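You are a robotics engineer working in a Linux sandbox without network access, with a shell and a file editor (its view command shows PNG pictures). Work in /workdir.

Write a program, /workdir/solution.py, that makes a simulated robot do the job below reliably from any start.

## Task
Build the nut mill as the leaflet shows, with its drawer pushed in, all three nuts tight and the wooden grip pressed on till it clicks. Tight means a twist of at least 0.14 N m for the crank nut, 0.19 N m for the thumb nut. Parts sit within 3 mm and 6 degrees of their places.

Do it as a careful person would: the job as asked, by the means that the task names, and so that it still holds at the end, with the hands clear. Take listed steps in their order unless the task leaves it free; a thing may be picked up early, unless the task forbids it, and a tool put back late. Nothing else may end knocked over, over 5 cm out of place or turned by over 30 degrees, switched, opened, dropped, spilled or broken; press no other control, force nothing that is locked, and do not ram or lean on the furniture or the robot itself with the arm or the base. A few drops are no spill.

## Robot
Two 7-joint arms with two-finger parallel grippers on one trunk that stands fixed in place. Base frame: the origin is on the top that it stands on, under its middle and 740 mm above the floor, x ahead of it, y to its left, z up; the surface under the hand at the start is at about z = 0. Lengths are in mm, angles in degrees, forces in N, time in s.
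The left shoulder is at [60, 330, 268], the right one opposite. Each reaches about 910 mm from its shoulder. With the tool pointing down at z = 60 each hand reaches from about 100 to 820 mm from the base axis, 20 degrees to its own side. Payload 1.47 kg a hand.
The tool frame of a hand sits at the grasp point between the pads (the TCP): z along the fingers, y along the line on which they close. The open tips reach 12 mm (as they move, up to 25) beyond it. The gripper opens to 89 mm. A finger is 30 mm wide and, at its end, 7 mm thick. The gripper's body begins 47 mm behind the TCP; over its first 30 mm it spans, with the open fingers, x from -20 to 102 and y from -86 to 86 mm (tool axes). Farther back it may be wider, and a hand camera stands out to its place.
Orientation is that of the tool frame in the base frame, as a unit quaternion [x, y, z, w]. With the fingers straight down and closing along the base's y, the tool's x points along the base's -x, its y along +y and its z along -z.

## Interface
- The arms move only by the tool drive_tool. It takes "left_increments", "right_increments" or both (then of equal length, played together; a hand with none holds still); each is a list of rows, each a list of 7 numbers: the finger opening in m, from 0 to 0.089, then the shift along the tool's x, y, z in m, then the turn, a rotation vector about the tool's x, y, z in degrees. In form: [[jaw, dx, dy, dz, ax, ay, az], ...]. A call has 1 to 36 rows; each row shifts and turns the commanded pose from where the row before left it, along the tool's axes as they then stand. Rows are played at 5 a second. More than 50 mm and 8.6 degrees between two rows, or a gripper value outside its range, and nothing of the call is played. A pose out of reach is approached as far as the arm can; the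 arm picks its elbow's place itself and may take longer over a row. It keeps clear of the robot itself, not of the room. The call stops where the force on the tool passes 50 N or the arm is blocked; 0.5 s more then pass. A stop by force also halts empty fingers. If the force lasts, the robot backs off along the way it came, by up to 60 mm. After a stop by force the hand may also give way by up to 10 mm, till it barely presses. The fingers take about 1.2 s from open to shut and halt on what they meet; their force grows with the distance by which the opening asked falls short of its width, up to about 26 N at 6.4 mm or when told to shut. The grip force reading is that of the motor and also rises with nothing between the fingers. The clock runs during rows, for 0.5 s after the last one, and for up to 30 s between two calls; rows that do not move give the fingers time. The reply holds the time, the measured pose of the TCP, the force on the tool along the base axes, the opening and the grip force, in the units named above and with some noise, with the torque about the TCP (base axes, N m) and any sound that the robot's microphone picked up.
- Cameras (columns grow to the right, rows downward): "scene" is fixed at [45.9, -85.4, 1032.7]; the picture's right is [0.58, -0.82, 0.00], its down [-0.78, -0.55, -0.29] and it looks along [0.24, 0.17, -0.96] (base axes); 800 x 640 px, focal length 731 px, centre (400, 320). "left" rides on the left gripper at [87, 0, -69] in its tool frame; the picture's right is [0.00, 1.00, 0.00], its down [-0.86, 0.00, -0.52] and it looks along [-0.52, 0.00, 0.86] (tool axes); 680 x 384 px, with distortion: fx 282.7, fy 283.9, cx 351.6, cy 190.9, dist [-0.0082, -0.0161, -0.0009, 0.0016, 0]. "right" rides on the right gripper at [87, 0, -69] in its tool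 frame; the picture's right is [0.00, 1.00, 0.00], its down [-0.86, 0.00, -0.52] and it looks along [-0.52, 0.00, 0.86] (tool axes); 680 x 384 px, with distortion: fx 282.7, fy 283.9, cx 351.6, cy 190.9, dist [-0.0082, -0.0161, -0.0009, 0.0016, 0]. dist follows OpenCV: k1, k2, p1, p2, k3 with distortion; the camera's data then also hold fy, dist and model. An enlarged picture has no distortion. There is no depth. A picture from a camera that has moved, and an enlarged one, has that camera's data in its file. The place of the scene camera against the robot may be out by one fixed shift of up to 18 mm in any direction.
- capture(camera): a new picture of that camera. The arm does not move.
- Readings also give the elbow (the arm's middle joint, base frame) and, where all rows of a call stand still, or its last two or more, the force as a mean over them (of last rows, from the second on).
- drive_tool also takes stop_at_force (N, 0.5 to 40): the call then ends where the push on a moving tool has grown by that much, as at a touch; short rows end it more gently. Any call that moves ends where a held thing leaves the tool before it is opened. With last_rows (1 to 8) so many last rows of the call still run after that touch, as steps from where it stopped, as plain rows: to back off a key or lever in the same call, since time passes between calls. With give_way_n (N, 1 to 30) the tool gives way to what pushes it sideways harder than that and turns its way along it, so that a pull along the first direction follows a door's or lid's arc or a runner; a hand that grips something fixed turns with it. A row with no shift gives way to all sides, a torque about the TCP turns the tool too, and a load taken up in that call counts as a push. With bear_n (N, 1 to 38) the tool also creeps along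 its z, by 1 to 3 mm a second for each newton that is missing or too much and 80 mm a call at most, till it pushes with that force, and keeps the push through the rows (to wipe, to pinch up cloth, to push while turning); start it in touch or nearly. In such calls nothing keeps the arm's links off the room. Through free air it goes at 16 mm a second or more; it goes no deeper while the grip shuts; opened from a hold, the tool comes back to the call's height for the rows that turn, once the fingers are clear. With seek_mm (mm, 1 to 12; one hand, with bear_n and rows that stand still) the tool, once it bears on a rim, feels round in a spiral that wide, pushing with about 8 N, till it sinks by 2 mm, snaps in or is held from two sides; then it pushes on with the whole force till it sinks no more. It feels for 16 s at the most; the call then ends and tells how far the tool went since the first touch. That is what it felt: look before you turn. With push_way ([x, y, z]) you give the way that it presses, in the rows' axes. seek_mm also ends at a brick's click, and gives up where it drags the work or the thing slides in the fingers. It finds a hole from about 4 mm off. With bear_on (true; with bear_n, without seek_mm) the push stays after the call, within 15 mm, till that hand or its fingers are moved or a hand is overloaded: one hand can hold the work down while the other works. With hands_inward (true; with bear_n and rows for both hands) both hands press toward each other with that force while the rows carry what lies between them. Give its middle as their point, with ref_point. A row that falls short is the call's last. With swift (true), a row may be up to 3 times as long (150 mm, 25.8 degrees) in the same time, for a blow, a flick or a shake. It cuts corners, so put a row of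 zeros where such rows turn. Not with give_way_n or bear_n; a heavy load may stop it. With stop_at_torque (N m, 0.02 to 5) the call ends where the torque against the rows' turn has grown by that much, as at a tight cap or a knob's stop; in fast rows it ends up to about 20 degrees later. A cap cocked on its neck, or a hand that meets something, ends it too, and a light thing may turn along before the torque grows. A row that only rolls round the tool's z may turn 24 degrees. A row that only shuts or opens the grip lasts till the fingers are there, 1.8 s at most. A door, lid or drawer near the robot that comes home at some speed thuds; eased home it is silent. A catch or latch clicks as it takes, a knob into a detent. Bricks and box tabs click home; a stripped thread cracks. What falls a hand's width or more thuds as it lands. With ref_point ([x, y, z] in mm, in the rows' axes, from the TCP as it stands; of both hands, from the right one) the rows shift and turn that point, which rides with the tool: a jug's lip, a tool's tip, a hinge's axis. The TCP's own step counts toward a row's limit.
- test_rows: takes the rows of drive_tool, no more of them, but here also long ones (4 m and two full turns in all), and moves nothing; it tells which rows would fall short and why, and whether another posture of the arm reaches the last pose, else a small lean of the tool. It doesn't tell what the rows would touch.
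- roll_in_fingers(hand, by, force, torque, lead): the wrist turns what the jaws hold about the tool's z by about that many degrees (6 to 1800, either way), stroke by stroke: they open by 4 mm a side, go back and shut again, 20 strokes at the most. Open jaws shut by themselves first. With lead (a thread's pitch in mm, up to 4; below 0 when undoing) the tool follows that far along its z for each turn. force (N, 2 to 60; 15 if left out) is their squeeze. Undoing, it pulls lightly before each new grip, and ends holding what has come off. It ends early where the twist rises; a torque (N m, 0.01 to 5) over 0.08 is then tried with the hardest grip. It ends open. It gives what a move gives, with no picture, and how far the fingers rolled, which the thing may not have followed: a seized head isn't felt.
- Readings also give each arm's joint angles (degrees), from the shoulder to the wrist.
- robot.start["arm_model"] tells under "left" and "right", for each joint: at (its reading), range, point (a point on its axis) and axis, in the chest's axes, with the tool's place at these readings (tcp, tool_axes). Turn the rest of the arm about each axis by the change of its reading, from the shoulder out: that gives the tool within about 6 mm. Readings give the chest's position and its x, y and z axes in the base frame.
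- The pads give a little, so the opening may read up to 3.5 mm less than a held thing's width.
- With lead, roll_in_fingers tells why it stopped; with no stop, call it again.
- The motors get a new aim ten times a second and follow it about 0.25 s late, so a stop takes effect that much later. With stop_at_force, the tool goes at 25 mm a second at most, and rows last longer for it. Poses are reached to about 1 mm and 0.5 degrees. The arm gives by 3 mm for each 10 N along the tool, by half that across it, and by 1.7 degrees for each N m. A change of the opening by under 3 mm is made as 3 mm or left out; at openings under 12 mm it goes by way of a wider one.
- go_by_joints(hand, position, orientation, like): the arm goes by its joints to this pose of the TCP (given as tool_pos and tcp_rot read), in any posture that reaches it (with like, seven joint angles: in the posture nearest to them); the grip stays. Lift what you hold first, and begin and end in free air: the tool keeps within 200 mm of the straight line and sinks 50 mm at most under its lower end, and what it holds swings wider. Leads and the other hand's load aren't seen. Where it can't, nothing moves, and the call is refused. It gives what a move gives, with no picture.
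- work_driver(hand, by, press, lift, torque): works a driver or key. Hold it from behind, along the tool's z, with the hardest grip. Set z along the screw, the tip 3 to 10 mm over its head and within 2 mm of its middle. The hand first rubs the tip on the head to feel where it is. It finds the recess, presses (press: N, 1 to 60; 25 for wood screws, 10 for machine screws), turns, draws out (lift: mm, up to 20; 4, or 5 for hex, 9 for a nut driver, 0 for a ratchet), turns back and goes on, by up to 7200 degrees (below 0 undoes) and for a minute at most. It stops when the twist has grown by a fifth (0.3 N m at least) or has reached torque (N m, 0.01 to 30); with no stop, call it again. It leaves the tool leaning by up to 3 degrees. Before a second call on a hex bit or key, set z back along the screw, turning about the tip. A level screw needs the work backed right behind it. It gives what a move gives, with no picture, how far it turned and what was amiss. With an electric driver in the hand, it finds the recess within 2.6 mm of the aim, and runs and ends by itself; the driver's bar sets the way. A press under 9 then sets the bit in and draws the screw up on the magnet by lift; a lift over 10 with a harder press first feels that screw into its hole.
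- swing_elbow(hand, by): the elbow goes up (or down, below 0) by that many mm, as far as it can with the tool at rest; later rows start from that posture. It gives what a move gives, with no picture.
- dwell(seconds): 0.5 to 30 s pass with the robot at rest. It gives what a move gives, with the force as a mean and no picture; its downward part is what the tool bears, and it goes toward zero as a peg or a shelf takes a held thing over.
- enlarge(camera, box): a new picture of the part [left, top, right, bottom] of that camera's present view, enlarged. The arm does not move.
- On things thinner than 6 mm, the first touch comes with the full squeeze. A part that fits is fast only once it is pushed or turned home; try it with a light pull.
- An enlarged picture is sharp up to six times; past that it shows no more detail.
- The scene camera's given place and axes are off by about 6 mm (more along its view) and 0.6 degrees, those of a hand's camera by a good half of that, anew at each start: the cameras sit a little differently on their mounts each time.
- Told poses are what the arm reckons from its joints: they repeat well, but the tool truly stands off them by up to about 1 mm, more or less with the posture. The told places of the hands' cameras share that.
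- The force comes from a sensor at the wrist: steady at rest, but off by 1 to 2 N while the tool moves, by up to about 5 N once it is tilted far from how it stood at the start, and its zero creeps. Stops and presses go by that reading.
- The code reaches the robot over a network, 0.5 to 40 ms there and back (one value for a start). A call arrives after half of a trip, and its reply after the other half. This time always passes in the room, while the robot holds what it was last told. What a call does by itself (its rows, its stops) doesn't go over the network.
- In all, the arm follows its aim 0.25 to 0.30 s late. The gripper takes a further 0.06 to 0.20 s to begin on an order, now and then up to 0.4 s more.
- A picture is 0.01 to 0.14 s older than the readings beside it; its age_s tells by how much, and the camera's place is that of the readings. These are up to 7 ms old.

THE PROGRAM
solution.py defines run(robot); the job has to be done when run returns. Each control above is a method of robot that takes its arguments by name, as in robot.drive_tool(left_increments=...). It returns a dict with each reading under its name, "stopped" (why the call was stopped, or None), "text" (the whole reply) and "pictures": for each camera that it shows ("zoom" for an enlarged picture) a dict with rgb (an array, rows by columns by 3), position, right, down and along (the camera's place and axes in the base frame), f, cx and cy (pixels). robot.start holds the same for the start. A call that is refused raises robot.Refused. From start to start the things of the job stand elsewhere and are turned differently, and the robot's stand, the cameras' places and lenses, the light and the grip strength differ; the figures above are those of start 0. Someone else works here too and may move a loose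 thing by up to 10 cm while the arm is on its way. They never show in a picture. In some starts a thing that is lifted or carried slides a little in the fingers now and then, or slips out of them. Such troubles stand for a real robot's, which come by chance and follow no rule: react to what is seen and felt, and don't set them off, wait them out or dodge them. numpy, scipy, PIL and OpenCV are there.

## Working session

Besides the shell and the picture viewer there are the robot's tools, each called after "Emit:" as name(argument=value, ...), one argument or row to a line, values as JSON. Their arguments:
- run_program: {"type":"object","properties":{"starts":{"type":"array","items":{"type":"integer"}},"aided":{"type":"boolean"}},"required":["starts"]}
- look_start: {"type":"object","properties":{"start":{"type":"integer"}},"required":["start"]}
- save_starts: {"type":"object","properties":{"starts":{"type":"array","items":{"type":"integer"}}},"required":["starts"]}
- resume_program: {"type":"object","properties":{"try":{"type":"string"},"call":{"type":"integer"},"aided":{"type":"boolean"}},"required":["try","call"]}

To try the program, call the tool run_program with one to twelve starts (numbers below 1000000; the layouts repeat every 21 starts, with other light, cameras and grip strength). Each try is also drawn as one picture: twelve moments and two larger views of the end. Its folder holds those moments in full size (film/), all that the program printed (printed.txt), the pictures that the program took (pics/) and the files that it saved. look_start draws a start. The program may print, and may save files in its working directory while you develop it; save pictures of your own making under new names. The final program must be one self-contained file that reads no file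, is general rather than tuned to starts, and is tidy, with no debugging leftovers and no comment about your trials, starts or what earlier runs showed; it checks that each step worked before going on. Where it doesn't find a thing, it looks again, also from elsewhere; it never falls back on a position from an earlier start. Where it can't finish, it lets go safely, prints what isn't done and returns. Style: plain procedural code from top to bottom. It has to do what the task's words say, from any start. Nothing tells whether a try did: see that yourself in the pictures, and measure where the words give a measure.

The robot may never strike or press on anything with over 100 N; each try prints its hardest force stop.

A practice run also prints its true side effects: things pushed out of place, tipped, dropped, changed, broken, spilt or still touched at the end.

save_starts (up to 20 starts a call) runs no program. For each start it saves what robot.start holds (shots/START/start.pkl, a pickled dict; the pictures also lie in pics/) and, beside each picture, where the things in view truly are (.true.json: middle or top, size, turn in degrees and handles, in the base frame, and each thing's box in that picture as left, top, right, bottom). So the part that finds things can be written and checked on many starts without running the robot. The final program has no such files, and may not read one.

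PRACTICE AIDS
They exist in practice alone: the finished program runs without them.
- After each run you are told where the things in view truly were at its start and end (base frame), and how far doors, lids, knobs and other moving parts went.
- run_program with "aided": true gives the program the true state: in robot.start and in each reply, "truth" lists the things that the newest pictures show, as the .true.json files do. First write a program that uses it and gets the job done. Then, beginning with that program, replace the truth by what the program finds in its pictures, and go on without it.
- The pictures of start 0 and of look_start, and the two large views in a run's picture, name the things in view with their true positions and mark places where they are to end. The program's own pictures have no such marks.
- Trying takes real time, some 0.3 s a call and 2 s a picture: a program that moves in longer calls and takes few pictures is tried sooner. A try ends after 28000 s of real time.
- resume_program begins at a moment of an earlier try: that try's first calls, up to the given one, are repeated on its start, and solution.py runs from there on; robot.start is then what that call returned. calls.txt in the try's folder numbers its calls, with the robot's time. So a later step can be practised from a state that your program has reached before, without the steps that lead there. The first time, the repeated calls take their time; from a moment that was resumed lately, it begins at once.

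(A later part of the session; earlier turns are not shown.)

View /workdir/runs/002_start1/pics/000_scene.png

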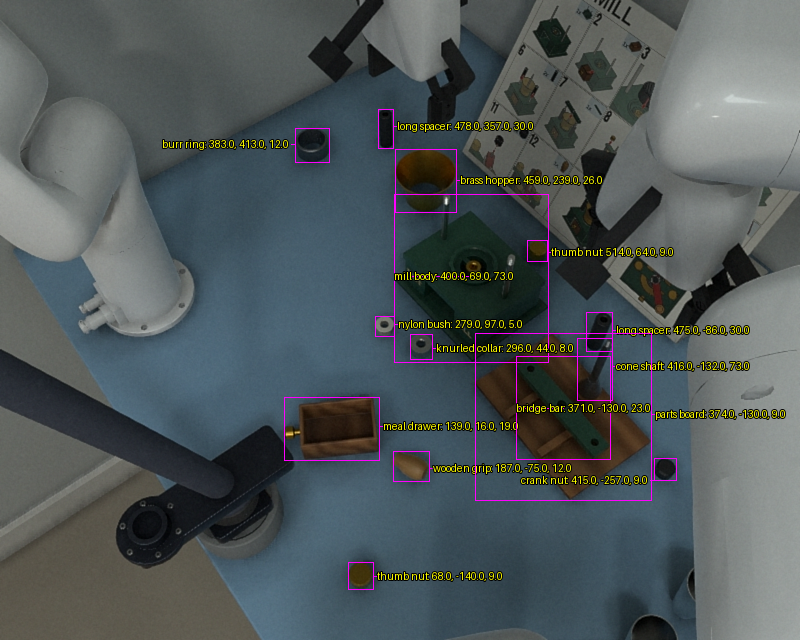

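```bash
cd /workdir; mkdir -p dev; cat > dev/ov.py <<'E'
import pickle,json,numpy as np,cv2
ims=[]
for i in range(20):
    s=pickle.load(open(f'shots/{i}/start.pkl','rb'))
    im=s['pictures']['scene']['rgb'][:,:,::-1].copy()
    cv2.putText(im,str(i),(10,40),0,1.4,(0,255,255),3)
    ims.append(im)
    p=s['pictures']['scene']
    print(i,im.shape,p['position'],p['along'],p['f'],s['left_tool_pos'],s['right_tool_pos'],s['pictures']['left']['f'],s['pictures']['left']['rgb'].shape, s['chest position'])
for k in range(5):
    cv2.imwrite(f'dev/ov{k}.png',np.vstack([np.hstack(ims[4*k:4*k+2]),np.hstack(ims[4*k+2:4*k+4])]))
T={}
for i in range(20):
    seen={}
    for c in ['scene','left','right']:
        for t in json.load(open(f'shots/{i}/pics/000_{c}.true.json'))['things']:
            seen[(t['name'],tuple(t['centre']))]=t
    for (n,c),t in seen.items(): T.setdefault(n,[]).append((i,t['centre'],t['size'],t['yaw'],t['tilt'],t['foot_top_z']))
for n,v in T.items():
    print(n)
    for a in v: print('   ',a)
E
python3 dev/ov.py; python3 -c "
import importlib.metadata as m
print([(d.name,d.version) for d in m.distributions()])"; which gcc g++ cc
```

```text
0 (640, 800, 3) [  45.9  -85.4 1032.7] [ 0.2378  0.1683 -0.9566] 730.6 [416.6, 201.3, 280.4] [446.6, -122.0, 279.3] 282.7 (384, 680, 3) [-0.1, -0.0, 267.8]
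1 (640, 800, 3) [ -32.4 -347.9  899.2] [ 0.3212  0.4162 -0.8507] 796.9 [361.7, 149.7, 318.8] [353.4, -169.3, 351.5] 282.7 (384, 680, 3) [0.1, 0.2, 267.9]
2 (640, 800, 3) [ 149.8 -169.2  782.8] [ 0.2115  0.6288 -0.7483] 780.6 [67.9, 730.3, 269.3] [461.0, 38.9, 270.3] 282.7 (384, 680, 3) [-0.1, 0.0, 268.1]
3 (640, 800, 3) [ 108.   -68.3 1011.7] [ 0.2825  0.1836 -0.9415] 521.5 [402.9, 350.5, 345.6] [462.2, -13.4, 361.9] 282.7 (384, 680, 3) [0.1, -0.1, 268.1]
4 (640, 800, 3) [-114.9 -242.2  721.3] [ 0.4459  0.6415 -0.6242] 695.5 [68.0, 730.3, 322.3] [461.7, 33.7, 340.5] 282.7 (384, 680, 3) [0.1, 0.2, 268.0]
5 (640, 800, 3) [ 52.   -1.9 881.2] [ 0.3996  0.3911 -0.8291] 838.0 [68.8, 730.2, 339.9] [388.6, 49.9, 329.2] 282.7 (384, 680, 3) [-0.0, 0.1, 268.0]
6 (640, 800, 3) [ 124.1 -119.2  948.1] [ 0.2592  0.4047 -0.8769] 735.8 [185.9, 710.4, 262.5] [462.4, 19.6, 329.1] 282.7 (384, 680, 3) [0.0, 0.1, 268.1]
7 (640, 800, 3) [-27.2   5.6 896.6] [ 0.3475  0.396  -0.8499] 735.6 [402.1, 530.8, 350.6] [390.2, 32.3, 306.0] 282.7 (384, 680, 3) [0.1, -0.0, 268.1]
8 (640, 800, 3) [-80.5  14.7 773. ] [ 0.5143  0.0948 -0.8523] 354.1 [427.0, 266.9, 267.8] [386.7, -62.1, 280.3] 282.7 (384, 680, 3) [-0.1, -0.0, 268.0]
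9 (640, 800, 3) [ 128.    77.1 1012.4] [ 0.2345  0.0551 -0.9705] 879.2 [407.4, 340.6, 316.9] [383.2, -81.7, 367.8] 282.7 (384, 680, 3) [-0.1, -0.0, 268.0]
10 (640, 800, 3) [-107.7 -284.7  718.3] [ 0.4809  0.5735 -0.6631] 802.7 [418.3, 485.3, 312.8] [498.8, -29.2, 277.2] 282.7 (384, 680, 3) [0.2, 0.1, 268.0]
11 (640, 800, 3) [  91.8  -18.6 1008.8] [ 0.2414  0.0644 -0.9683] 794.0 [351.3, 172.7, 332.2] [370.9, -124.8, 366.2] 282.7 (384, 680, 3) [-0.0, 0.1, 268.1]
12 (640, 800, 3) [ 112.9  681.4 1015.5] [ 0.2634 -0.1939 -0.945 ] 677.1 [68.2, 730.7, 312.2] [317.3, 45.1, 372.8] 282.7 (384, 680, 3) [-0.1, -0.1, 268.0]
13 (640, 800, 3) [-142.9 -290.3  895.8] [ 0.4082  0.3269 -0.8524] 669.1 [342.8, 189.0, 372.7] [445.2, -127.0, 281.3] 282.7 (384, 680, 3) [-0.1, -0.0, 268.1]
14 (640, 800, 3) [  59.4  265.1 1051.5] [ 0.2232  0.23   -0.9472] 750.1 [68.1, 730.2, 373.7] [462.0, 30.3, 310.0] 282.7 (384, 680, 3) [0.0, 0.2, 268.0]
15 (640, 800, 3) [105.  -49.1 883.1] [ 0.2941  0.415  -0.861 ] 722.1 [405.0, 496.6, 329.1] [462.4, 18.2, 331.9] 282.7 (384, 680, 3) [0.0, -0.0, 267.9]
16 (640, 800, 3) [ -39.2 -403.4  973.5] [ 0.4498  0.4531 -0.7697] 790.2 [314.0, 432.2, 373.1] [549.7, -330.4, 216.0] 282.7 (384, 680, 3) [0.1, 0.0, 268.0]
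17 (640, 800, 3) [  95.9  -63.  1049.8] [ 0.1193  0.1216 -0.9854] 568.7 [368.9, 131.8, 311.0] [417.3, -199.8, 295.5] 282.7 (384, 680, 3) [0.1, 0.0, 268.1]
18 (640, 800, 3) [-176.9 -319.3  699.8] [ 0.5301  0.5206 -0.6693] 756.2 [392.4, 315.9, 342.1] [462.4, -12.1, 305.8] 282.7 (384, 680, 3) [0.2, 0.2, 268.0]
19 (640, 800, 3) [ -30.6 -273.6  895.9] [ 0.3763  0.5046 -0.7771] 739.8 [454.7, 453.7, 291.5] [462.9, -6.7, 362.7] 282.7 (384, 680, 3) [-0.1, -0.0, 267.8]
mill body
    (0, [384.0, 38.0, 73.0], [160.0, 130.0, 146.0], 4.0, 0, [0.0, 146.0])
    (1, [400.0, 69.0, 73.0], [160.0, 130.0, 146.0], -90.0, 0, [0.0, 146.0])
    (2, [390.0, 449.0, 73.0], [160.0, 130.0, 146.0], -78.0, 0, [0.0, 146.0])
    (3, [557.0, 407.0, 73.0], [160.0, 130.0, 146.0], -6.0, 0, [0.0, 146.0])
    (4, [454.0, 489.0, 73.0], [160.0, 130.0, 146.0], 97.0, 0, [0.0, 146.0])
    (5, [444.0, 494.0, 73.0], [160.0, 130.0, 146.0], 101.0, 0, [0.0, 146.0])
    (6, [402.0, 348.0, 73.0], [160.0, 130.0, 146.0], -92.0, 0, [0.0, 146.0])
    (7, [230.0, 472.0, 73.0], [160.0, 130.0, 146.0], -158.0, 0, [0.0, 146.0])
    (8, [346.0, 57.0, 73.0], [160.0, 130.0, 146.0], -20.0, 0, [0.0, 146.0])
    (9, [445.0, 173.0, 73.0], [160.0, 130.0, 146.0], -84.0, 0, [0.0, 146.0])
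    (10, [451.0, 245.0, 73.0], [160.0, 130.0, 146.0], -82.0, 0, [0.0, 146.0])
    (11, [400.0, 72.0, 73.0], [160.0, 130.0, 146.0], -109.0, 0, [0.0, 146.0])
    (12, [438.0, 413.0, 73.0], [160.0, 130.0, 146.0], -175.0, 0, [0.0, 146.0])
    (13, [482.0, 381.0, 73.0], [160.0, 130.0, 146.0], -179.0, 0, [0.0, 146.0])
    (14, [275.0, 472.0, 73.0], [160.0, 130.0, 146.0], -172.0, 0, [0.0, 146.0])
    (15, [328.0, 439.0, 73.0], [160.0, 130.0, 146.0], -75.0, 0, [0.0, 146.0])
    (16, [412.0, 319.0, 73.0], [160.0, 130.0, 146.0], 113.0, 0, [0.0, 146.0])
    (17, [325.0, 81.0, 73.0], [160.0, 130.0, 146.0], -38.0, 0, [0.0, 146.0])
    (18, [235.0, 47.0, 73.0], [160.0, 130.0, 146.0], 160.0, 0, [0.0, 146.0])
    (19, [396.0, 230.0, 73.0], [160.0, 130.0, 146.0], 88.0, 0, [0.0, 146.0])
meal drawer
    (0, [465.0, 241.0, 19.0], [55.0, 107.0, 38.0], -169.0, 0, [0.0, 38.0])
    (1, [139.0, 16.0, 19.0], [55.0, 107.0, 38.0], -121.0, 0, [0.0, 38.0])
    (2, [242.0, 536.0, 19.0], [55.0, 107.0, 38.0], -179.0, 0, [0.0, 38.0])
    (3, [333.0, 84.0, 19.0], [55.0, 107.0, 38.0], 48.0, 0, [0.0, 38.0])
    (4, [245.0, 627.0, 19.0], [55.0, 107.0, 38.0], -90.0, 0, [0.0, 38.0])
    (5, [311.0, 735.0, 19.0], [55.0, 107.0, 38.0], -74.0, 0, [0.0, 38.0])
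    (6, [278.0, 593.0, 19.0], [55.0, 107.0, 38.0], -152.0, 0, [0.0, 38.0])
    (7, [567.0, 710.0, 19.0], [55.0, 107.0, 38.0], 113.0, 0, [0.0, 38.0])
    (8, [169.0, 98.0, 19.0], [55.0, 107.0, 38.0], 7.0, 0, [0.0, 38.0])
    (9, [289.0, 378.0, 19.0], [55.0, 107.0, 38.0], 163.0, 0, [0.0, 38.0])
    (10, [136.0, 474.0, 19.0], [55.0, 107.0, 38.0], 9.0, 0, [0.0, 38.0])
    (11, [287.0, -100.0, 19.0], [55.0, 107.0, 38.0], -86.0, 0, [0.0, 38.0])
    (12, [101.0, 644.0, 19.0], [55.0, 107.0, 38.0], 50.0, 0, [0.0, 38.0])
    (13, [198.0, 109.0, 19.0], [55.0, 107.0, 38.0], -149.0, 0, [0.0, 38.0])
    (14, [174.0, 698.0, 19.0], [55.0, 107.0, 38.0], 88.0, 0, [0.0, 38.0])
    (15, [254.0, 662.0, 19.0], [55.0, 107.0, 38.0], 2.0, 0, [0.0, 38.0])
    (16, [187.0, 397.0, 19.0], [55.0, 107.0, 38.0], 91.0, 0, [0.0, 38.0])
    (17, [494.0, 40.0, 19.0], [55.0, 107.0, 38.0], 168.0, 0, [0.0, 38.0])
    (18, [210.0, 455.0, 19.0], [55.0, 107.0, 38.0], 168.0, 0, [0.0, 38.0])
    (19, [122.0, 163.0, 19.0], [55.0, 107.0, 38.0], -147.0, 0, [0.0, 38.0])
burr ring
    (0, [161.0, 97.0, 12.0], [48.0, 48.0, 24.0], -43.0, 0, [0.0, 24.0])
    (1, [383.0, 413.0, 12.0], [48.0, 48.0, 24.0], 6.0, 0, [0.0, 24.0])
    (2, [193.0, 783.0, 12.0], [48.0, 48.0, 24.0], -106.0, 0, [0.0, 24.0])
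    (3, [320.0, 245.0, 12.0], [48.0, 48.0, 24.0], -84.0, 0, [0.0, 24.0])
    (4, [211.0, 397.0, 12.0], [48.0, 48.0, 24.0], 32.0, 0, [0.0, 24.0])
    (5, [304.0, 592.0, 12.0], [48.0, 48.0, 24.0], 175.0, 0, [0.0, 24.0])
    (6, [281.0, 364.0, 12.0], [48.0, 48.0, 24.0], -156.0, 0, [0.0, 24.0])
    (7, [408.0, 396.0, 12.0], [48.0, 48.0, 24.0], 109.0, 0, [0.0, 24.0])
    (8, [311.0, 396.0, 12.0], [48.0, 48.0, 24.0], -158.0, 0, [0.0, 24.0])
    (10, [453.0, 432.0, 12.0], [48.0, 48.0, 24.0], 79.0, 0, [0.0, 24.0])
    (11, [95.0, 227.0, 12.0], [48.0, 48.0, 24.0], -2.0, 0, [0.0, 24.0])
    (12, [404.0, 675.0, 12.0], [48.0, 48.0, 24.0], -117.0, 0, [0.0, 24.0])
    (13, [394.0, -1.0, 12.0], [48.0, 48.0, 24.0], -9.0, 0, [0.0, 24.0])
    (14, [219.0, 836.0, 12.0], [48.0, 48.0, 24.0], -99.0, 0, [0.0, 24.0])
    (15, [478.0, 581.0, 12.0], [48.0, 48.0, 24.0], 134.0, 0, [0.0, 24.0])
    (16, [281.0, 156.0, 12.0], [48.0, 48.0, 24.0], -38.0, 0, [0.0, 24.0])
    (17, [174.0, 118.0, 12.0], [48.0, 48.0, 24.0], 103.0, 0, [0.0, 24.0])
    (18, [423.0, 429.0, 12.0], [48.0, 48.0, 24.0], -138.0, 0, [0.0, 24.0])
    (19, [277.0, 75.0, 12.0], [48.0, 48.0, 24.0], -131.0, 0, [0.0, 24.0])
cone shaft
    (0, [509.0, -151.0, 73.0], [29.0, 29.0, 124.0], -93.0, 0, [11.0, 135.0])
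    (1, [416.0, -132.0, 73.0], [29.0, 29.0, 124.0], -94.0, 0, [11.0, 135.0])
    (2, [486.0, 213.0, 73.0], [29.0, 29.0, 124.0], -91.0, 0, [11.0, 135.0])
    (3, [479.0, -146.0, 73.0], [29.0, 29.0, 124.0], -97.0, 0, [11.0, 135.0])
    (4, [507.0, 237.0, 73.0], [29.0, 29.0, 124.0], -92.0, 0, [11.0, 135.0])
    (5, [464.0, 283.0, 73.0], [29.0, 29.0, 124.0], -96.0, 0, [11.0, 135.0])
    (6, [477.0, 135.0, 73.0], [29.0, 29.0, 124.0], -92.0, 0, [11.0, 135.0])
    (7, [437.0, 193.0, 73.0], [29.0, 29.0, 124.0], -88.0, 0, [11.0, 135.0])
    (8, [463.0, -168.0, 73.0], [29.0, 29.0, 124.0], -93.0, 0, [11.0, 135.0])
    (9, [448.0, -31.0, 73.0], [29.0, 29.0, 124.0], -84.0, 0, [11.0, 135.0])
    (10, [428.0, 26.0, 73.0], [29.0, 29.0, 124.0], -102.0, 0, [11.0, 135.0])
    (11, [481.0, -166.0, 73.0], [29.0, 29.0, 124.0], -84.0, 0, [11.0, 135.0])
    (12, [490.0, 235.0, 73.0], [29.0, 29.0, 124.0], -90.0, 0, [11.0, 135.0])
    (13, [490.0, -143.0, 73.0], [29.0, 29.0, 124.0], -72.0, 0, [11.0, 135.0])
    (14, [440.0, 285.0, 73.0], [29.0, 29.0, 124.0], -90.0, 0, [11.0, 135.0])
    (15, [490.0, 235.0, 73.0], [29.0, 29.0, 124.0], -90.0, 0, [11.0, 135.0])
    (16, [478.0, 44.0, 73.0], [29.0, 29.0, 124.0], -97.0, 0, [11.0, 135.0])
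    (17, [498.0, -185.0, 73.0], [29.0, 29.0, 124.0], -92.0, 0, [11.0, 135.0])
    (18, [461.0, 27.0, 73.0], [29.0, 29.0, 124.0], -88.0, 0, [11.0, 135.0])
    (19, [482.0, -35.0, 73.0], [29.0, 29.0, 124.0], -84.0, 0, [11.0, 135.0])
brass hopper
    (0, [354.0, 307.0, 26.0], [85.0, 85.0, 52.0], -76.0, 0, [0.0, 52.0])
    (1, [459.0, 239.0, 26.0], [85.0, 85.0, 52.0], -153.0, 0, [0.0, 52.0])
    (2, [346.0, 685.0, 26.0], [85.0, 85.0, 52.0], 55.0, 0, [0.0, 52.0])
    (3, [294.0, 378.0, 26.0], [85.0, 85.0, 52.0], -115.0, 0, [0.0, 52.0])
    (4, [398.0, 712.0, 26.0], [85.0, 85.0, 52.0], -176.0, 0, [0.0, 52.0])
    (5, [452.0, 742.0, 26.0], [85.0, 85.0, 52.0], -64.0, 0, [0.0, 52.0])
    (6, [469.0, 620.0, 26.0], [85.0, 85.0, 52.0], 144.0, 0, [0.0, 52.0])
    (8, [571.0, 375.0, 26.0], [85.0, 85.0, 52.0], -37.0, 0, [0.0, 52.0])
    (9, [497.0, 426.0, 26.0], [85.0, 85.0, 52.0], -54.0, 0, [0.0, 52.0])
    (10, [326.0, 568.0, 26.0], [85.0, 85.0, 52.0], 12.0, 0, [0.0, 52.0])
    (11, [490.0, 270.0, 26.0], [85.0, 85.0, 52.0], 4.0, 0, [0.0, 52.0])
    (12, [368.0, 799.0, 26.0], [85.0, 85.0, 52.0], 118.0, 0, [0.0, 52.0])
    (13, [316.0, 379.0, 26.0], [85.0, 85.0, 52.0], -10.0, 0, [0.0, 52.0])
    (14, [374.0, 683.0, 26.0], [85.0, 85.0, 52.0], 92.0, 0, [0.0, 52.0])
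    (15, [380.0, 772.0, 26.0], [85.0, 85.0, 52.0], 21.0, 0, [0.0, 52.0])
    (16, [588.0, 586.0, 26.0], [85.0, 85.0, 52.0], 101.0, 0, [0.0, 52.0])
    (17, [618.0, 326.0, 26.0], [85.0, 85.0, 52.0], -118.0, 0, [0.0, 52.0])
    (18, [424.0, 572.0, 26.0], [85.0, 85.0, 52.0], 110.0, 0, [0.0, 52.0])
    (19, [240.0, 473.0, 26.0], [85.0, 85.0, 52.0], 162.0, 0, [0.0, 52.0])
bridge bar
    (0, [464.0, -149.0, 23.0], [142.0, 24.0, 10.0], -93.0, 0, [18.0, 28.0])
    (1, [371.0, -130.0, 23.0], [142.0, 24.0, 10.0], -94.0, 0, [18.0, 28.0])
    (2, [441.0, 213.0, 23.0], [142.0, 24.0, 10.0], -91.0, 0, [18.0, 28.0])
    (3, [435.0, -141.0, 23.0], [142.0, 24.0, 10.0], -97.0, 0, [18.0, 28.0])
    (4, [462.0, 238.0, 23.0], [142.0, 24.0, 10.0], -92.0, 0, [18.0, 28.0])
    (5, [419.0, 288.0, 23.0], [142.0, 24.0, 10.0], -96.0, 0, [18.0, 28.0])
    (6, [432.0, 137.0, 23.0], [142.0, 24.0, 10.0], -92.0, 0, [18.0, 28.0])
    (7, [392.0, 192.0, 23.0], [142.0, 24.0, 10.0], -88.0, 0, [18.0, 28.0])
    (8, [418.0, -165.0, 23.0], [142.0, 24.0, 10.0], -93.0, 0, [18.0, 28.0])
    (9, [403.0, -36.0, 23.0], [142.0, 24.0, 10.0], -84.0, 0, [18.0, 28.0])
    (10, [384.0, 36.0, 23.0], [142.0, 24.0, 10.0], -102.0, 0, [18.0, 28.0])
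    (11, [436.0, -171.0, 23.0], [142.0, 24.0, 10.0], -84.0, 0, [18.0, 28.0])
    (12, [445.0, 235.0, 23.0], [142.0, 24.0, 10.0], -90.0, 0, [18.0, 28.0])
    (13, [448.0, -157.0, 23.0], [142.0, 24.0, 10.0], -72.0, 0, [18.0, 28.0])
    (14, [395.0, 285.0, 23.0], [142.0, 24.0, 10.0], -90.0, 0, [18.0, 28.0])
    (15, [445.0, 235.0, 23.0], [142.0, 24.0, 10.0], -90.0, 0, [18.0, 28.0])
    (16, [433.0, 49.0, 23.0], [142.0, 24.0, 10.0], -97.0, 0, [18.0, 28.0])
    (17, [453.0, -183.0, 23.0], [142.0, 24.0, 10.0], -92.0, 0, [18.0, 28.0])
    (18, [416.0, 26.0, 23.0], [142.0, 24.0, 10.0], -88.0, 0, [18.0, 28.0])
    (19, [438.0, -40.0, 23.0], [142.0, 24.0, 10.0], -84.0, 0, [18.0, 28.0])
nylon bush
    (0, [268.0, -291.0, 5.0], [24.0, 23.0, 10.0], 171.0, 0, [0.0, 10.0])
    (1, [279.0, 97.0, 5.0], [24.0, 23.0, 10.0], 134.0, 0, [0.0, 10.0])
    (2, [377.0, 576.0, 5.0], [24.0, 23.0, 10.0], -120.0, 0, [0.0, 10.0])
    (3, [230.0, -32.0, 5.0], [24.0, 23.0, 10.0], 20.0, 0, [0.0, 10.0])
    (4, [155.0, 270.0, 5.0], [24.0, 23.0, 10.0], -21.0, 0, [0.0, 10.0])
    (5, [302.0, 511.0, 5.0], [24.0, 23.0, 10.0], 166.0, 0, [0.0, 10.0])
    (6, [509.0, 318.0, 5.0], [24.0, 23.0, 10.0], -42.0, 0, [0.0, 10.0])
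    (7, [257.0, 164.0, 5.0], [24.0, 23.0, 10.0], 116.0, 0, [0.0, 10.0])
    (8, [419.0, 218.0, 5.0], [24.0, 23.0, 10.0], -148.0, 0, [0.0, 10.0])
    (9, [177.0, 189.0, 5.0], [24.0, 23.0, 10.0], -70.0, 0, [0.0, 10.0])
    (10, [166.0, 93.0, 5.0], [24.0, 23.0, 10.0], 10.0, 0, [0.0, 10.0])
    (11, [283.0, 182.0, 5.0], [24.0, 23.0, 10.0], -1.0, 0, [0.0, 10.0])
    (12, [242.0, 450.0, 5.0], [24.0, 23.0, 10.0], -144.0, 0, [0.0, 10.0])
    (13, [123.0, -135.0, 5.0], [24.0, 23.0, 10.0], 2.0, 0, [0.0, 10.0])
    (14, [282.0, 660.0, 5.0], [24.0, 23.0, 10.0], 22.0, 0, [0.0, 10.0])
    (15, [345.0, 196.0, 5.0], [24.0, 23.0, 10.0], -2.0, 0, [0.0, 10.0])
    (16, [129.0, 195.0, 5.0], [24.0, 23.0, 10.0], -154.0, 0, [0.0, 10.0])
    (17, [201.0, -233.0, 5.0], [24.0, 23.0, 10.0], -62.0, 0, [0.0, 10.0])
    (18, [318.0, 262.0, 5.0], [24.0, 23.0, 10.0], -52.0, 0, [0.0, 10.0])
    (19, [249.0, 144.0, 5.0], [24.0, 23.0, 10.0], -143.0, 0, [0.0, 10.0])
knurled collar
    (0, [505.0, 3.0, 8.0], [28.0, 27.0, 15.0], -168.0, 0, [0.0, 15.0])
    (1, [296.0, 44.0, 8.0], [28.0, 27.0, 15.0], -115.0, 0, [0.0, 15.0])
    (2, [103.0, 258.0, 8.0], [28.0, 27.0, 15.0], 175.0, 0, [0.0, 15.0])
    (3, [264.0, -242.0, 8.0], [28.0, 27.0, 15.0], 103.0, 0, [0.0, 15.0])
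    (4, [258.0, 289.0, 8.0], [28.0, 27.0, 15.0], 68.0, 0, [0.0, 15.0])
    (5, [234.0, 210.0, 8.0], [28.0, 27.0, 15.0], 53.0, 0, [0.0, 15.0])
    (6, [636.0, 89.0, 8.0], [28.0, 27.0, 15.0], 138.0, 0, [0.0, 15.0])
    (7, [193.0, 162.0, 8.0], [28.0, 27.0, 15.0], 128.0, 0, [0.0, 15.0])
    (8, [206.0, -101.0, 8.0], [28.0, 27.0, 15.0], -82.0, 0, [0.0, 15.0])
    (9, [265.0, 81.0, 8.0], [28.0, 27.0, 15.0], 174.0, 0, [0.0, 15.0])
    (10, [261.0, 258.0, 8.0], [28.0, 27.0, 15.0], 97.0, 0, [0.0, 15.0])
    (11, [104.0, -255.0, 8.0], [28.0, 27.0, 15.0], -91.0, 0, [0.0, 15.0])
    (12, [212.0, 312.0, 8.0], [28.0, 27.0, 15.0], 50.0, 0, [0.0, 15.0])
    (13, [306.0, -30.0, 8.0], [28.0, 27.0, 15.0], 19.0, 0, [0.0, 15.0])
    (14, [259.0, 278.0, 8.0], [28.0, 27.0, 15.0], 159.0, 0, [0.0, 15.0])
    (15, [459.0, 394.0, 8.0], [28.0, 27.0, 15.0], -91.0, 0, [0.0, 15.0])
    (16, [599.0, -17.0, 8.0], [28.0, 27.0, 15.0], -87.0, 0, [0.0, 15.0])
    (17, [144.0, -149.0, 8.0], [28.0, 27.0, 15.0], -88.0, 0, [0.0, 15.0])
    (18, [179.0, 348.0, 8.0], [28.0, 27.0, 15.0], 2.0, 0, [0.0, 15.0])
    (19, [505.0, 114.0, 8.0], [28.0, 27.0, 15.0], -174.0, 0, [0.0, 15.0])
crank arm
    (0, [166.0, -150.0, 16.0], [97.0, 20.0, 32.0], 95.0, 0, [0.0, 32.0])
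    (1, [569.0, -222.0, 19.0], [97.0, 20.0, 32.0], 24.0, 6, [0.0, 37.0])
    (2, [305.0, 233.0, 16.0], [97.0, 20.0, 32.0], 101.0, 0, [0.0, 32.0])
    (3, [205.0, -11.0, 16.0], [97.0, 20.0, 32.0], 65.0, 0, [0.0, 32.0])
    (4, [535.0, 141.0, 22.0], [97.0, 20.0, 32.0], -60.0, 11, [0.0, 44.0])
    (5, [192.0, 531.0, 16.0], [97.0, 20.0, 32.0], 83.0, 0, [0.0, 32.0])
    (6, [264.0, 130.0, 16.0], [97.0, 20.0, 32.0], -12.0, 0, [0.0, 32.0])
    (7, [483.0, 111.0, 21.0], [97.0, 20.0, 32.0], 145.0, 7, [0.0, 43.0])
    (8, [477.0, 126.0, 16.0], [97.0, 20.0, 32.0], -83.0, 0, [0.0, 32.0])
    (9, [208.0, 52.0, 28.0], [97.0, 20.0, 32.0], 29.0, 14, [0.0, 55.0])
    (10, [216.0, 25.0, 16.0], [97.0, 20.0, 32.0], 142.0, 0, [0.0, 32.0])
    (11, [169.0, -257.0, 16.0], [97.0, 20.0, 32.0], -106.0, 0, [0.0, 32.0])
    (12, [286.0, 344.0, 16.0], [97.0, 20.0, 32.0], -81.0, 0, [0.0, 32.0])
    (13, [187.0, -50.0, 16.0], [97.0, 20.0, 32.0], 178.0, 0, [0.0, 32.0])
    (14, [330.0, 123.0, 18.0], [97.0, 20.0, 32.0], 82.0, 5, [0.0, 36.0])
    (15, [178.0, 422.0, 16.0], [97.0, 20.0, 32.0], -151.0, 0, [0.0, 32.0])
    (16, [481.0, -61.0, 16.0], [97.0, 20.0, 32.0], 177.0, 0, [0.0, 32.0])
    (17, [181.0, -27.0, 28.0], [97.0, 20.0, 32.0], 84.0, 15, [0.0, 57.0])
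    (18, [172.0, -82.0, 16.0], [97.0, 20.0, 32.0], 2.0, 0, [0.0, 32.0])
    (19, [363.0, -56.0, 16.0], [97.0, 20.0, 32.0], 94.0, 0, [0.0, 32.0])
long spacer
    (0, [266.0, 409.0, 30.0], [20.0, 19.0, 60.0], 86.0, 0, [0.0, 60.0])
    (0, [425.0, 140.0, 30.0], [20.0, 19.0, 60.0], 161.0, 0, [0.0, 60.0])
    (1, [475.0, -86.0, 30.0], [20.0, 19.0, 60.0], -174.0, 0, [0.0, 60.0])
    (1, [478.0, 357.0, 30.0], [20.0, 19.0, 60.0], -60.0, 0, [0.0, 60.0])
    (2, [459.0, 595.0, 30.0], [20.0, 19.0, 60.0], 102.0, 0, [0.0, 60.0])
    (2, [396.0, 845.0, 30.0], [20.0, 19.0, 60.0], 60.0, 0, [0.0, 60.0])
    (3, [451.0, 228.0, 30.0], [20.0, 19.0, 60.0], 77.0, 0, [0.0, 60.0])
    (3, [401.0, 219.0, 30.0], [20.0, 19.0, 60.0], 128.0, 0, [0.0, 60.0])
    (4, [249.0, 710.0, 30.0], [20.0, 19.0, 60.0], -112.0, 0, [0.0, 60.0])
    (4, [513.0, 621.0, 30.0], [20.0, 19.0, 60.0], 171.0, 0, [0.0, 60.0])
    (5, [426.0, 618.0, 30.0], [20.0, 19.0, 60.0], -157.0, 0, [0.0, 60.0])
    (5, [415.0, 842.0, 30.0], [20.0, 19.0, 60.0], 175.0, 0, [0.0, 60.0])
    (6, [217.0, 394.0, 30.0], [20.0, 19.0, 60.0], 130.0, 0, [0.0, 60.0])
    (6, [328.0, 743.0, 30.0], [20.0, 19.0, 60.0], 70.0, 0, [0.0, 60.0])
    (7, [420.0, 737.0, 30.0], [20.0, 19.0, 60.0], 121.0, 0, [0.0, 60.0])
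    (7, [461.0, 546.0, 30.0], [20.0, 19.0, 60.0], 148.0, 0, [0.0, 60.0])
    (8, [318.0, 248.0, 30.0], [20.0, 19.0, 60.0], 156.0, 0, [0.0, 60.0])
    (8, [431.0, 175.0, 30.0], [20.0, 19.0, 60.0], -105.0, 0, [0.0, 60.0])
    (9, [334.0, 120.0, 30.0], [20.0, 19.0, 60.0], -77.0, 0, [0.0, 60.0])
    (9, [403.0, 304.0, 30.0], [20.0, 19.0, 60.0], 147.0, 0, [0.0, 60.0])
    (10, [345.0, 222.0, 30.0], [20.0, 19.0, 60.0], 20.0, 0, [0.0, 60.0])
    (10, [314.0, 343.0, 30.0], [20.0, 19.0, 60.0], -157.0, 0, [0.0, 60.0])
    (11, [416.0, 225.0, 30.0], [20.0, 19.0, 60.0], 175.0, 0, [0.0, 60.0])
    (11, [421.0, 389.0, 30.0], [20.0, 19.0, 60.0], -123.0, 0, [0.0, 60.0])
    (12, [236.0, 555.0, 30.0], [20.0, 19.0, 60.0], -97.0, 0, [0.0, 60.0])
    (12, [643.0, 733.0, 30.0], [20.0, 19.0, 60.0], -2.0, 0, [0.0, 60.0])
    (13, [505.0, 25.0, 30.0], [20.0, 19.0, 60.0], 133.0, 0, [0.0, 60.0])
    (13, [429.0, 90.0, 30.0], [20.0, 19.0, 60.0], -126.0, 0, [0.0, 60.0])
    (14, [375.0, 765.0, 30.0], [20.0, 19.0, 60.0], -74.0, 0, [0.0, 60.0])
    (14, [287.0, 577.0, 30.0], [20.0, 19.0, 60.0], -6.0, 0, [0.0, 60.0])
    (15, [485.0, 648.0, 30.0], [20.0, 19.0, 60.0], 37.0, 0, [0.0, 60.0])
    (15, [476.0, 488.0, 30.0], [20.0, 19.0, 60.0], 63.0, 0, [0.0, 60.0])
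    (16, [474.0, 497.0, 30.0], [20.0, 19.0, 60.0], 144.0, 0, [0.0, 60.0])
    (16, [459.0, 563.0, 30.0], [20.0, 19.0, 60.0], -17.0, 0, [0.0, 60.0])
    (17, [394.0, 346.0, 30.0], [20.0, 19.0, 60.0], 158.0, 0, [0.0, 60.0])
    (17, [435.0, 246.0, 30.0], [20.0, 19.0, 60.0], -110.0, 0, [0.0, 60.0])
    (18, [356.0, 338.0, 30.0], [20.0, 19.0, 60.0], 171.0, 0, [0.0, 60.0])
    (18, [312.0, 552.0, 30.0], [20.0, 19.0, 60.0], 154.0, 0, [0.0, 60.0])
    (19, [549.0, 485.0, 30.0], [20.0, 19.0, 60.0], 103.0, 0, [0.0, 60.0])
    (19, [364.0, 90.0, 30.0], [20.0, 19.0, 60.0], 119.0, 0, [0.0, 60.0])
wooden grip
    (0, [170.0, -308.0, 12.0], [26.0, 26.0, 40.0], -109.0, 81, [-7.0, 31.0])
    (1, [187.0, -75.0, 12.0], [26.0, 26.0, 40.0], 176.0, 83, [-6.0, 30.0])
    (2, [259.0, 386.0, 12.0], [26.0, 26.0, 40.0], -41.0, 82, [-7.0, 31.0])
    (3, [237.0, -128.0, 12.0], [26.0, 26.0, 40.0], 144.0, 82, [-7.0, 31.0])
    (4, [215.0, 107.0, 12.0], [26.0, 26.0, 40.0], 97.0, 82, [-7.0, 31.0])
    (5, [166.0, 424.0, 12.0], [26.0, 26.0, 40.0], 136.0, 83, [-6.0, 30.0])
    (6, [183.0, 37.0, 12.0], [26.0, 26.0, 40.0], -168.0, 83, [-6.0, 30.0])
    (7, [270.0, 70.0, 20.0], [26.0, 26.0, 40.0], 123.0, 0, [0.0, 40.0])
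    (8, [490.0, 7.0, 12.0], [26.0, 26.0, 40.0], 127.0, 83, [-6.0, 30.0])
    (9, [153.0, -48.0, 12.0], [26.0, 26.0, 40.0], -118.0, 81, [-7.0, 31.0])
    (10, [224.0, 115.0, 12.0], [26.0, 26.0, 40.0], 100.0, 83, [-6.0, 30.0])
    (11, [286.0, -214.0, 12.0], [26.0, 26.0, 40.0], 130.0, 81, [-7.0, 31.0])
    (12, [264.0, 501.0, 12.0], [26.0, 26.0, 40.0], -40.0, 83, [-6.0, 30.0])
    (13, [236.0, -120.0, 12.0], [26.0, 26.0, 40.0], 86.0, 83, [-6.0, 30.0])
    (14, [75.0, 431.0, 12.0], [26.0, 26.0, 40.0], 98.0, 81, [-7.0, 31.0])
    (15, [90.0, 251.0, 12.0], [26.0, 26.0, 40.0], 66.0, 83, [-6.0, 30.0])
    (16, [218.0, -61.0, 12.0], [26.0, 26.0, 40.0], 119.0, 81, [-7.0, 31.0])
    (17, [271.0, -47.0, 12.0], [26.0, 26.0, 40.0], 125.0, 81, [-7.0, 31.0])
    (18, [383.0, 194.0, 12.0], [26.0, 26.0, 40.0], 28.0, 83, [-6.0, 30.0])
crank nut
    (0, [255.0, 68.0, 9.0], [22.0, 22.0, 18.0], -21.0, 0, [0.0, 18.0])
    (1, [415.0, -257.0, 9.0], [22.0, 22.0, 18.0], 102.0, 0, [0.0, 18.0])
    (2, [192.0, 398.0, 9.0], [22.0, 22.0, 18.0], -15.0, 0, [0.0, 18.0])
    (3, [215.0, -185.0, 9.0], [22.0, 22.0, 18.0], -98.0, 0, [0.0, 18.0])
    (4, [284.0, 338.0, 9.0], [22.0, 22.0, 18.0], -24.0, 0, [0.0, 18.0])
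    (5, [254.0, 271.0, 9.0], [22.0, 22.0, 18.0], 140.0, 0, [0.0, 18.0])
    (6, [262.0, 299.0, 9.0], [22.0, 22.0, 18.0], 23.0, 0, [0.0, 18.0])
    (7, [80.0, 188.0, 9.0], [22.0, 22.0, 18.0], 15.0, 0, [0.0, 18.0])
    (8, [210.0, -21.0, 9.0], [22.0, 22.0, 18.0], 159.0, 0, [0.0, 18.0])
    (9, [298.0, -92.0, 9.0], [22.0, 22.0, 18.0], -69.0, 0, [0.0, 18.0])
    (10, [270.0, 165.0, 9.0], [22.0, 22.0, 18.0], 154.0, 0, [0.0, 18.0])
    (11, [149.0, -151.0, 9.0], [22.0, 22.0, 18.0], 162.0, 0, [0.0, 18.0])
    (12, [251.0, 194.0, 9.0], [22.0, 22.0, 18.0], -71.0, 0, [0.0, 18.0])
    (13, [199.0, -284.0, 9.0], [22.0, 22.0, 18.0], 89.0, 0, [0.0, 18.0])
    (14, [170.0, 161.0, 9.0], [22.0, 22.0, 18.0], -20.0, 0, [0.0, 18.0])
    (15, [162.0, 123.0, 9.0], [22.0, 22.0, 18.0], 168.0, 0, [0.0, 18.0])
    (16, [246.0, 229.0, 9.0], [22.0, 22.0, 18.0], -65.0, 0, [0.0, 18.0])
    (18, [520.0, -47.0, 9.0], [22.0, 22.0, 18.0], -74.0, 0, [0.0, 18.0])
    (19, [277.0, -40.0, 9.0], [22.0, 22.0, 18.0], 45.0, 0, [0.0, 18.0])
thumb nut
    (0, [357.0, -156.0, 9.0], [26.0, 26.0, 18.0], -173.0, 0, [0.0, 18.0])
    (0, [299.0, 187.0, 9.0], [26.0, 26.0, 18.0], 154.0, 0, [0.0, 18.0])
    (1, [68.0, -140.0, 9.0], [26.0, 26.0, 18.0], 77.0, 0, [0.0, 18.0])
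    (1, [514.0, 64.0, 9.0], [26.0, 26.0, 18.0], -132.0, 0, [0.0, 18.0])
    (2, [512.0, 351.0, 9.0], [26.0, 26.0, 18.0], -72.0, 0, [0.0, 18.0])
    (2, [289.0, 138.0, 9.0], [26.0, 26.0, 18.0], 50.0, 0, [0.0, 18.0])
    (3, [431.0, 42.0, 9.0], [26.0, 26.0, 18.0], -10.0, 0, [0.0, 18.0])
    (3, [315.0, -79.0, 9.0], [26.0, 26.0, 18.0], -117.0, 0, [0.0, 18.0])
    (4, [207.0, 523.0, 9.0], [26.0, 26.0, 18.0], -69.0, 0, [0.0, 18.0])
    (4, [311.0, 478.0, 9.0], [26.0, 26.0, 18.0], 18.0, 0, [0.0, 18.0])
    (5, [279.0, 455.0, 9.0], [26.0, 26.0, 18.0], 20.0, 0, [0.0, 18.0])
    (5, [320.0, 247.0, 9.0], [26.0, 26.0, 18.0], 79.0, 0, [0.0, 18.0])
    (6, [165.0, 283.0, 9.0], [26.0, 26.0, 18.0], -70.0, 0, [0.0, 18.0])
    (6, [303.0, 209.0, 9.0], [26.0, 26.0, 18.0], -35.0, 0, [0.0, 18.0])
    (7, [409.0, 503.0, 9.0], [26.0, 26.0, 18.0], 55.0, 0, [0.0, 18.0])
    (7, [271.0, 347.0, 9.0], [26.0, 26.0, 18.0], -131.0, 0, [0.0, 18.0])
    (8, [319.0, -244.0, 9.0], [26.0, 26.0, 18.0], -36.0, 0, [0.0, 18.0])
    (8, [247.0, -202.0, 9.0], [26.0, 26.0, 18.0], -21.0, 0, [0.0, 18.0])
    (9, [175.0, 35.0, 9.0], [26.0, 26.0, 18.0], 56.0, 0, [0.0, 18.0])
    (9, [340.0, 238.0, 9.0], [26.0, 26.0, 18.0], 11.0, 0, [0.0, 18.0])
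    (10, [145.0, 174.0, 9.0], [26.0, 26.0, 18.0], 145.0, 0, [0.0, 18.0])
    (10, [238.0, 358.0, 9.0], [26.0, 26.0, 18.0], 164.0, 0, [0.0, 18.0])
    (11, [212.0, 258.0, 9.0], [26.0, 26.0, 18.0], -155.0, 0, [0.0, 18.0])
    (11, [564.0, -199.0, 9.0], [26.0, 26.0, 18.0], -168.0, 0, [0.0, 18.0])
    (12, [284.0, 88.0, 9.0], [26.0, 26.0, 18.0], -148.0, 0, [0.0, 18.0])
    (12, [293.0, 238.0, 9.0], [26.0, 26.0, 18.0], 78.0, 0, [0.0, 18.0])
    (13, [477.0, 107.0, 9.0], [26.0, 26.0, 18.0], 115.0, 0, [0.0, 18.0])
    (13, [207.0, -225.0, 9.0], [26.0, 26.0, 18.0], 137.0, 0, [0.0, 18.0])
    (14, [124.0, 483.0, 9.0], [26.0, 26.0, 18.0], 136.0, 0, [0.0, 18.0])
    (14, [283.0, 193.0, 9.0], [26.0, 26.0, 18.0], 178.0, 0, [0.0, 18.0])
    (15, [378.0, 660.0, 9.0], [26.0, 26.0, 18.0], -112.0, 0, [0.0, 18.0])
    (15, [612.0, 152.0, 9.0], [26.0, 26.0, 18.0], 136.0, 0, [0.0, 18.0])
    (16, [109.0, 250.0, 9.0], [26.0, 26.0, 18.0], -46.0, 0, [0.0, 18.0])
    (16, [189.0, 303.0, 9.0], [26.0, 26.0, 18.0], 152.0, 0, [0.0, 18.0])
    (17, [311.0, -128.0, 9.0], [26.0, 26.0, 18.0], 81.0, 0, [0.0, 18.0])
    (17, [155.0, -100.0, 9.0], [26.0, 26.0, 18.0], -144.0, 0, [0.0, 18.0])
    (18, [148.0, 236.0, 9.0], [26.0, 26.0, 18.0], 136.0, 0, [0.0, 18.0])
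    (18, [245.0, -90.0, 9.0], [26.0, 26.0, 18.0], -71.0, 0, [0.0, 18.0])
    (19, [194.0, -36.0, 9.0], [26.0, 26.0, 18.0], -81.0, 0, [0.0, 18.0])
    (19, [273.0, 242.0, 9.0], [26.0, 26.0, 18.0], -29.0, 0, [0.0, 18.0])
parts board
    (0, [467.0, -149.0, 9.0], [180.0, 124.0, 18.0], -93.0, 0, [0.0, 18.0])
    (1, [374.0, -130.0, 9.0], [180.0, 124.0, 18.0], -94.0, 0, [0.0, 18.0])
    (8, [421.0, -166.0, 9.0], [180.0, 124.0, 18.0], -93.0, 0, [0.0, 18.0])
    (9, [406.0, -36.0, 9.0], [180.0, 124.0, 18.0], -84.0, 0, [0.0, 18.0])
    (10, [387.0, 35.0, 9.0], [180.0, 124.0, 18.0], -102.0, 0, [0.0, 18.0])
    (11, [439.0, -170.0, 9.0], [180.0, 124.0, 18.0], -84.0, 0, [0.0, 18.0])
    (13, [451.0, -156.0, 9.0], [180.0, 124.0, 18.0], -72.0, 0, [0.0, 18.0])
    (17, [456.0, -183.0, 9.0], [180.0, 124.0, 18.0], -92.0, 0, [0.0, 18.0])
    (18, [419.0, 26.0, 9.0], [180.0, 124.0, 18.0], -88.0, 0, [0.0, 18.0])
    (19, [441.0, -39.0, 9.0], [180.0, 124.0, 18.0], -84.0, 0, [0.0, 18.0])
kulfi mould
    (2, [321.0, 26.0, 43.0], [44.0, 44.0, 85.0], 90.0, 0, [0.0, 85.0])
    (4, [321.0, 26.0, 43.0], [44.0, 44.0, 85.0], 90.0, 0, [0.0, 85.0])
    (5, [321.0, 26.0, 43.0], [44.0, 44.0, 85.0], 90.0, 0, [0.0, 85.0])
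    (6, [321.0, -74.0, 43.0], [44.0, 44.0, 85.0], 90.0, 0, [0.0, 85.0])
    (7, [271.0, -24.0, 43.0], [44.0, 44.0, 85.0], 90.0, 0, [0.0, 85.0])
    (9, [321.0, -274.0, 43.0], [44.0, 44.0, 85.0], 90.0, 0, [0.0, 85.0])
    (12, [321.0, 26.0, 43.0], [44.0, 44.0, 85.0], 90.0, 0, [0.0, 85.0])
    (15, [321.0, 26.0, 43.0], [44.0, 44.0, 85.0], 90.0, 0, [0.0, 85.0])
    (17, [321.0, -374.0, 43.0], [44.0, 44.0, 85.0], 90.0, 0, [0.0, 85.0])
leaflet
    (3, [647.0, 60.0, 135.0], [420.0, 183.0, 270.0], -90.0, 0, [0.0, 270.0])
    (16, [647.0, -480.0, 135.0], [420.0, 183.0, 270.0], -90.0, 0, [0.0, 270.0])
    (19, [646.0, 146.0, 135.0], [420.0, 183.0, 270.0], -93.0, 0, [0.0, 270.0])
six-hole deck
    (7, [418.0, -35.0, 11.0], [184.0, 184.0, 22.0], -90.0, 0, [0.0, 22.0])
    (14, [414.0, 52.0, 11.0], [184.0, 184.0, 22.0], -91.0, 0, [0.0, 22.0])
[('opencv-python-headless', '4.12.0.88'), ('PyOpenGL', '3.1.10'), ('scipy', '1.16.1'), ('pillow', '12.3.0'), ('fsspec', '2024.12.0'), ('numpy', '2.3.5'), ('absl-py', '2.2.2'), ('glfw', '2.10.0'), ('mujoco', '3.10.0'), ('etils', '1.12.0'), ('typing_extensions', '4.15.0'), ('importlib_resources', '6.4.4'), ('zipp', '3.21.0')]which: no gcc in (/usr/local/sbin:/usr/local/bin:/usr/sbin:/usr/bin:/sbin:/bin)
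which: no g++ in (/usr/local/sbin:/usr/local/bin:/usr/sbin:/usr/bin:/sbin:/bin)
which: no cc in (/usr/local/sbin:/usr/local/bin:/usr/sbin:/usr/bin:/sbin:/bin)
```

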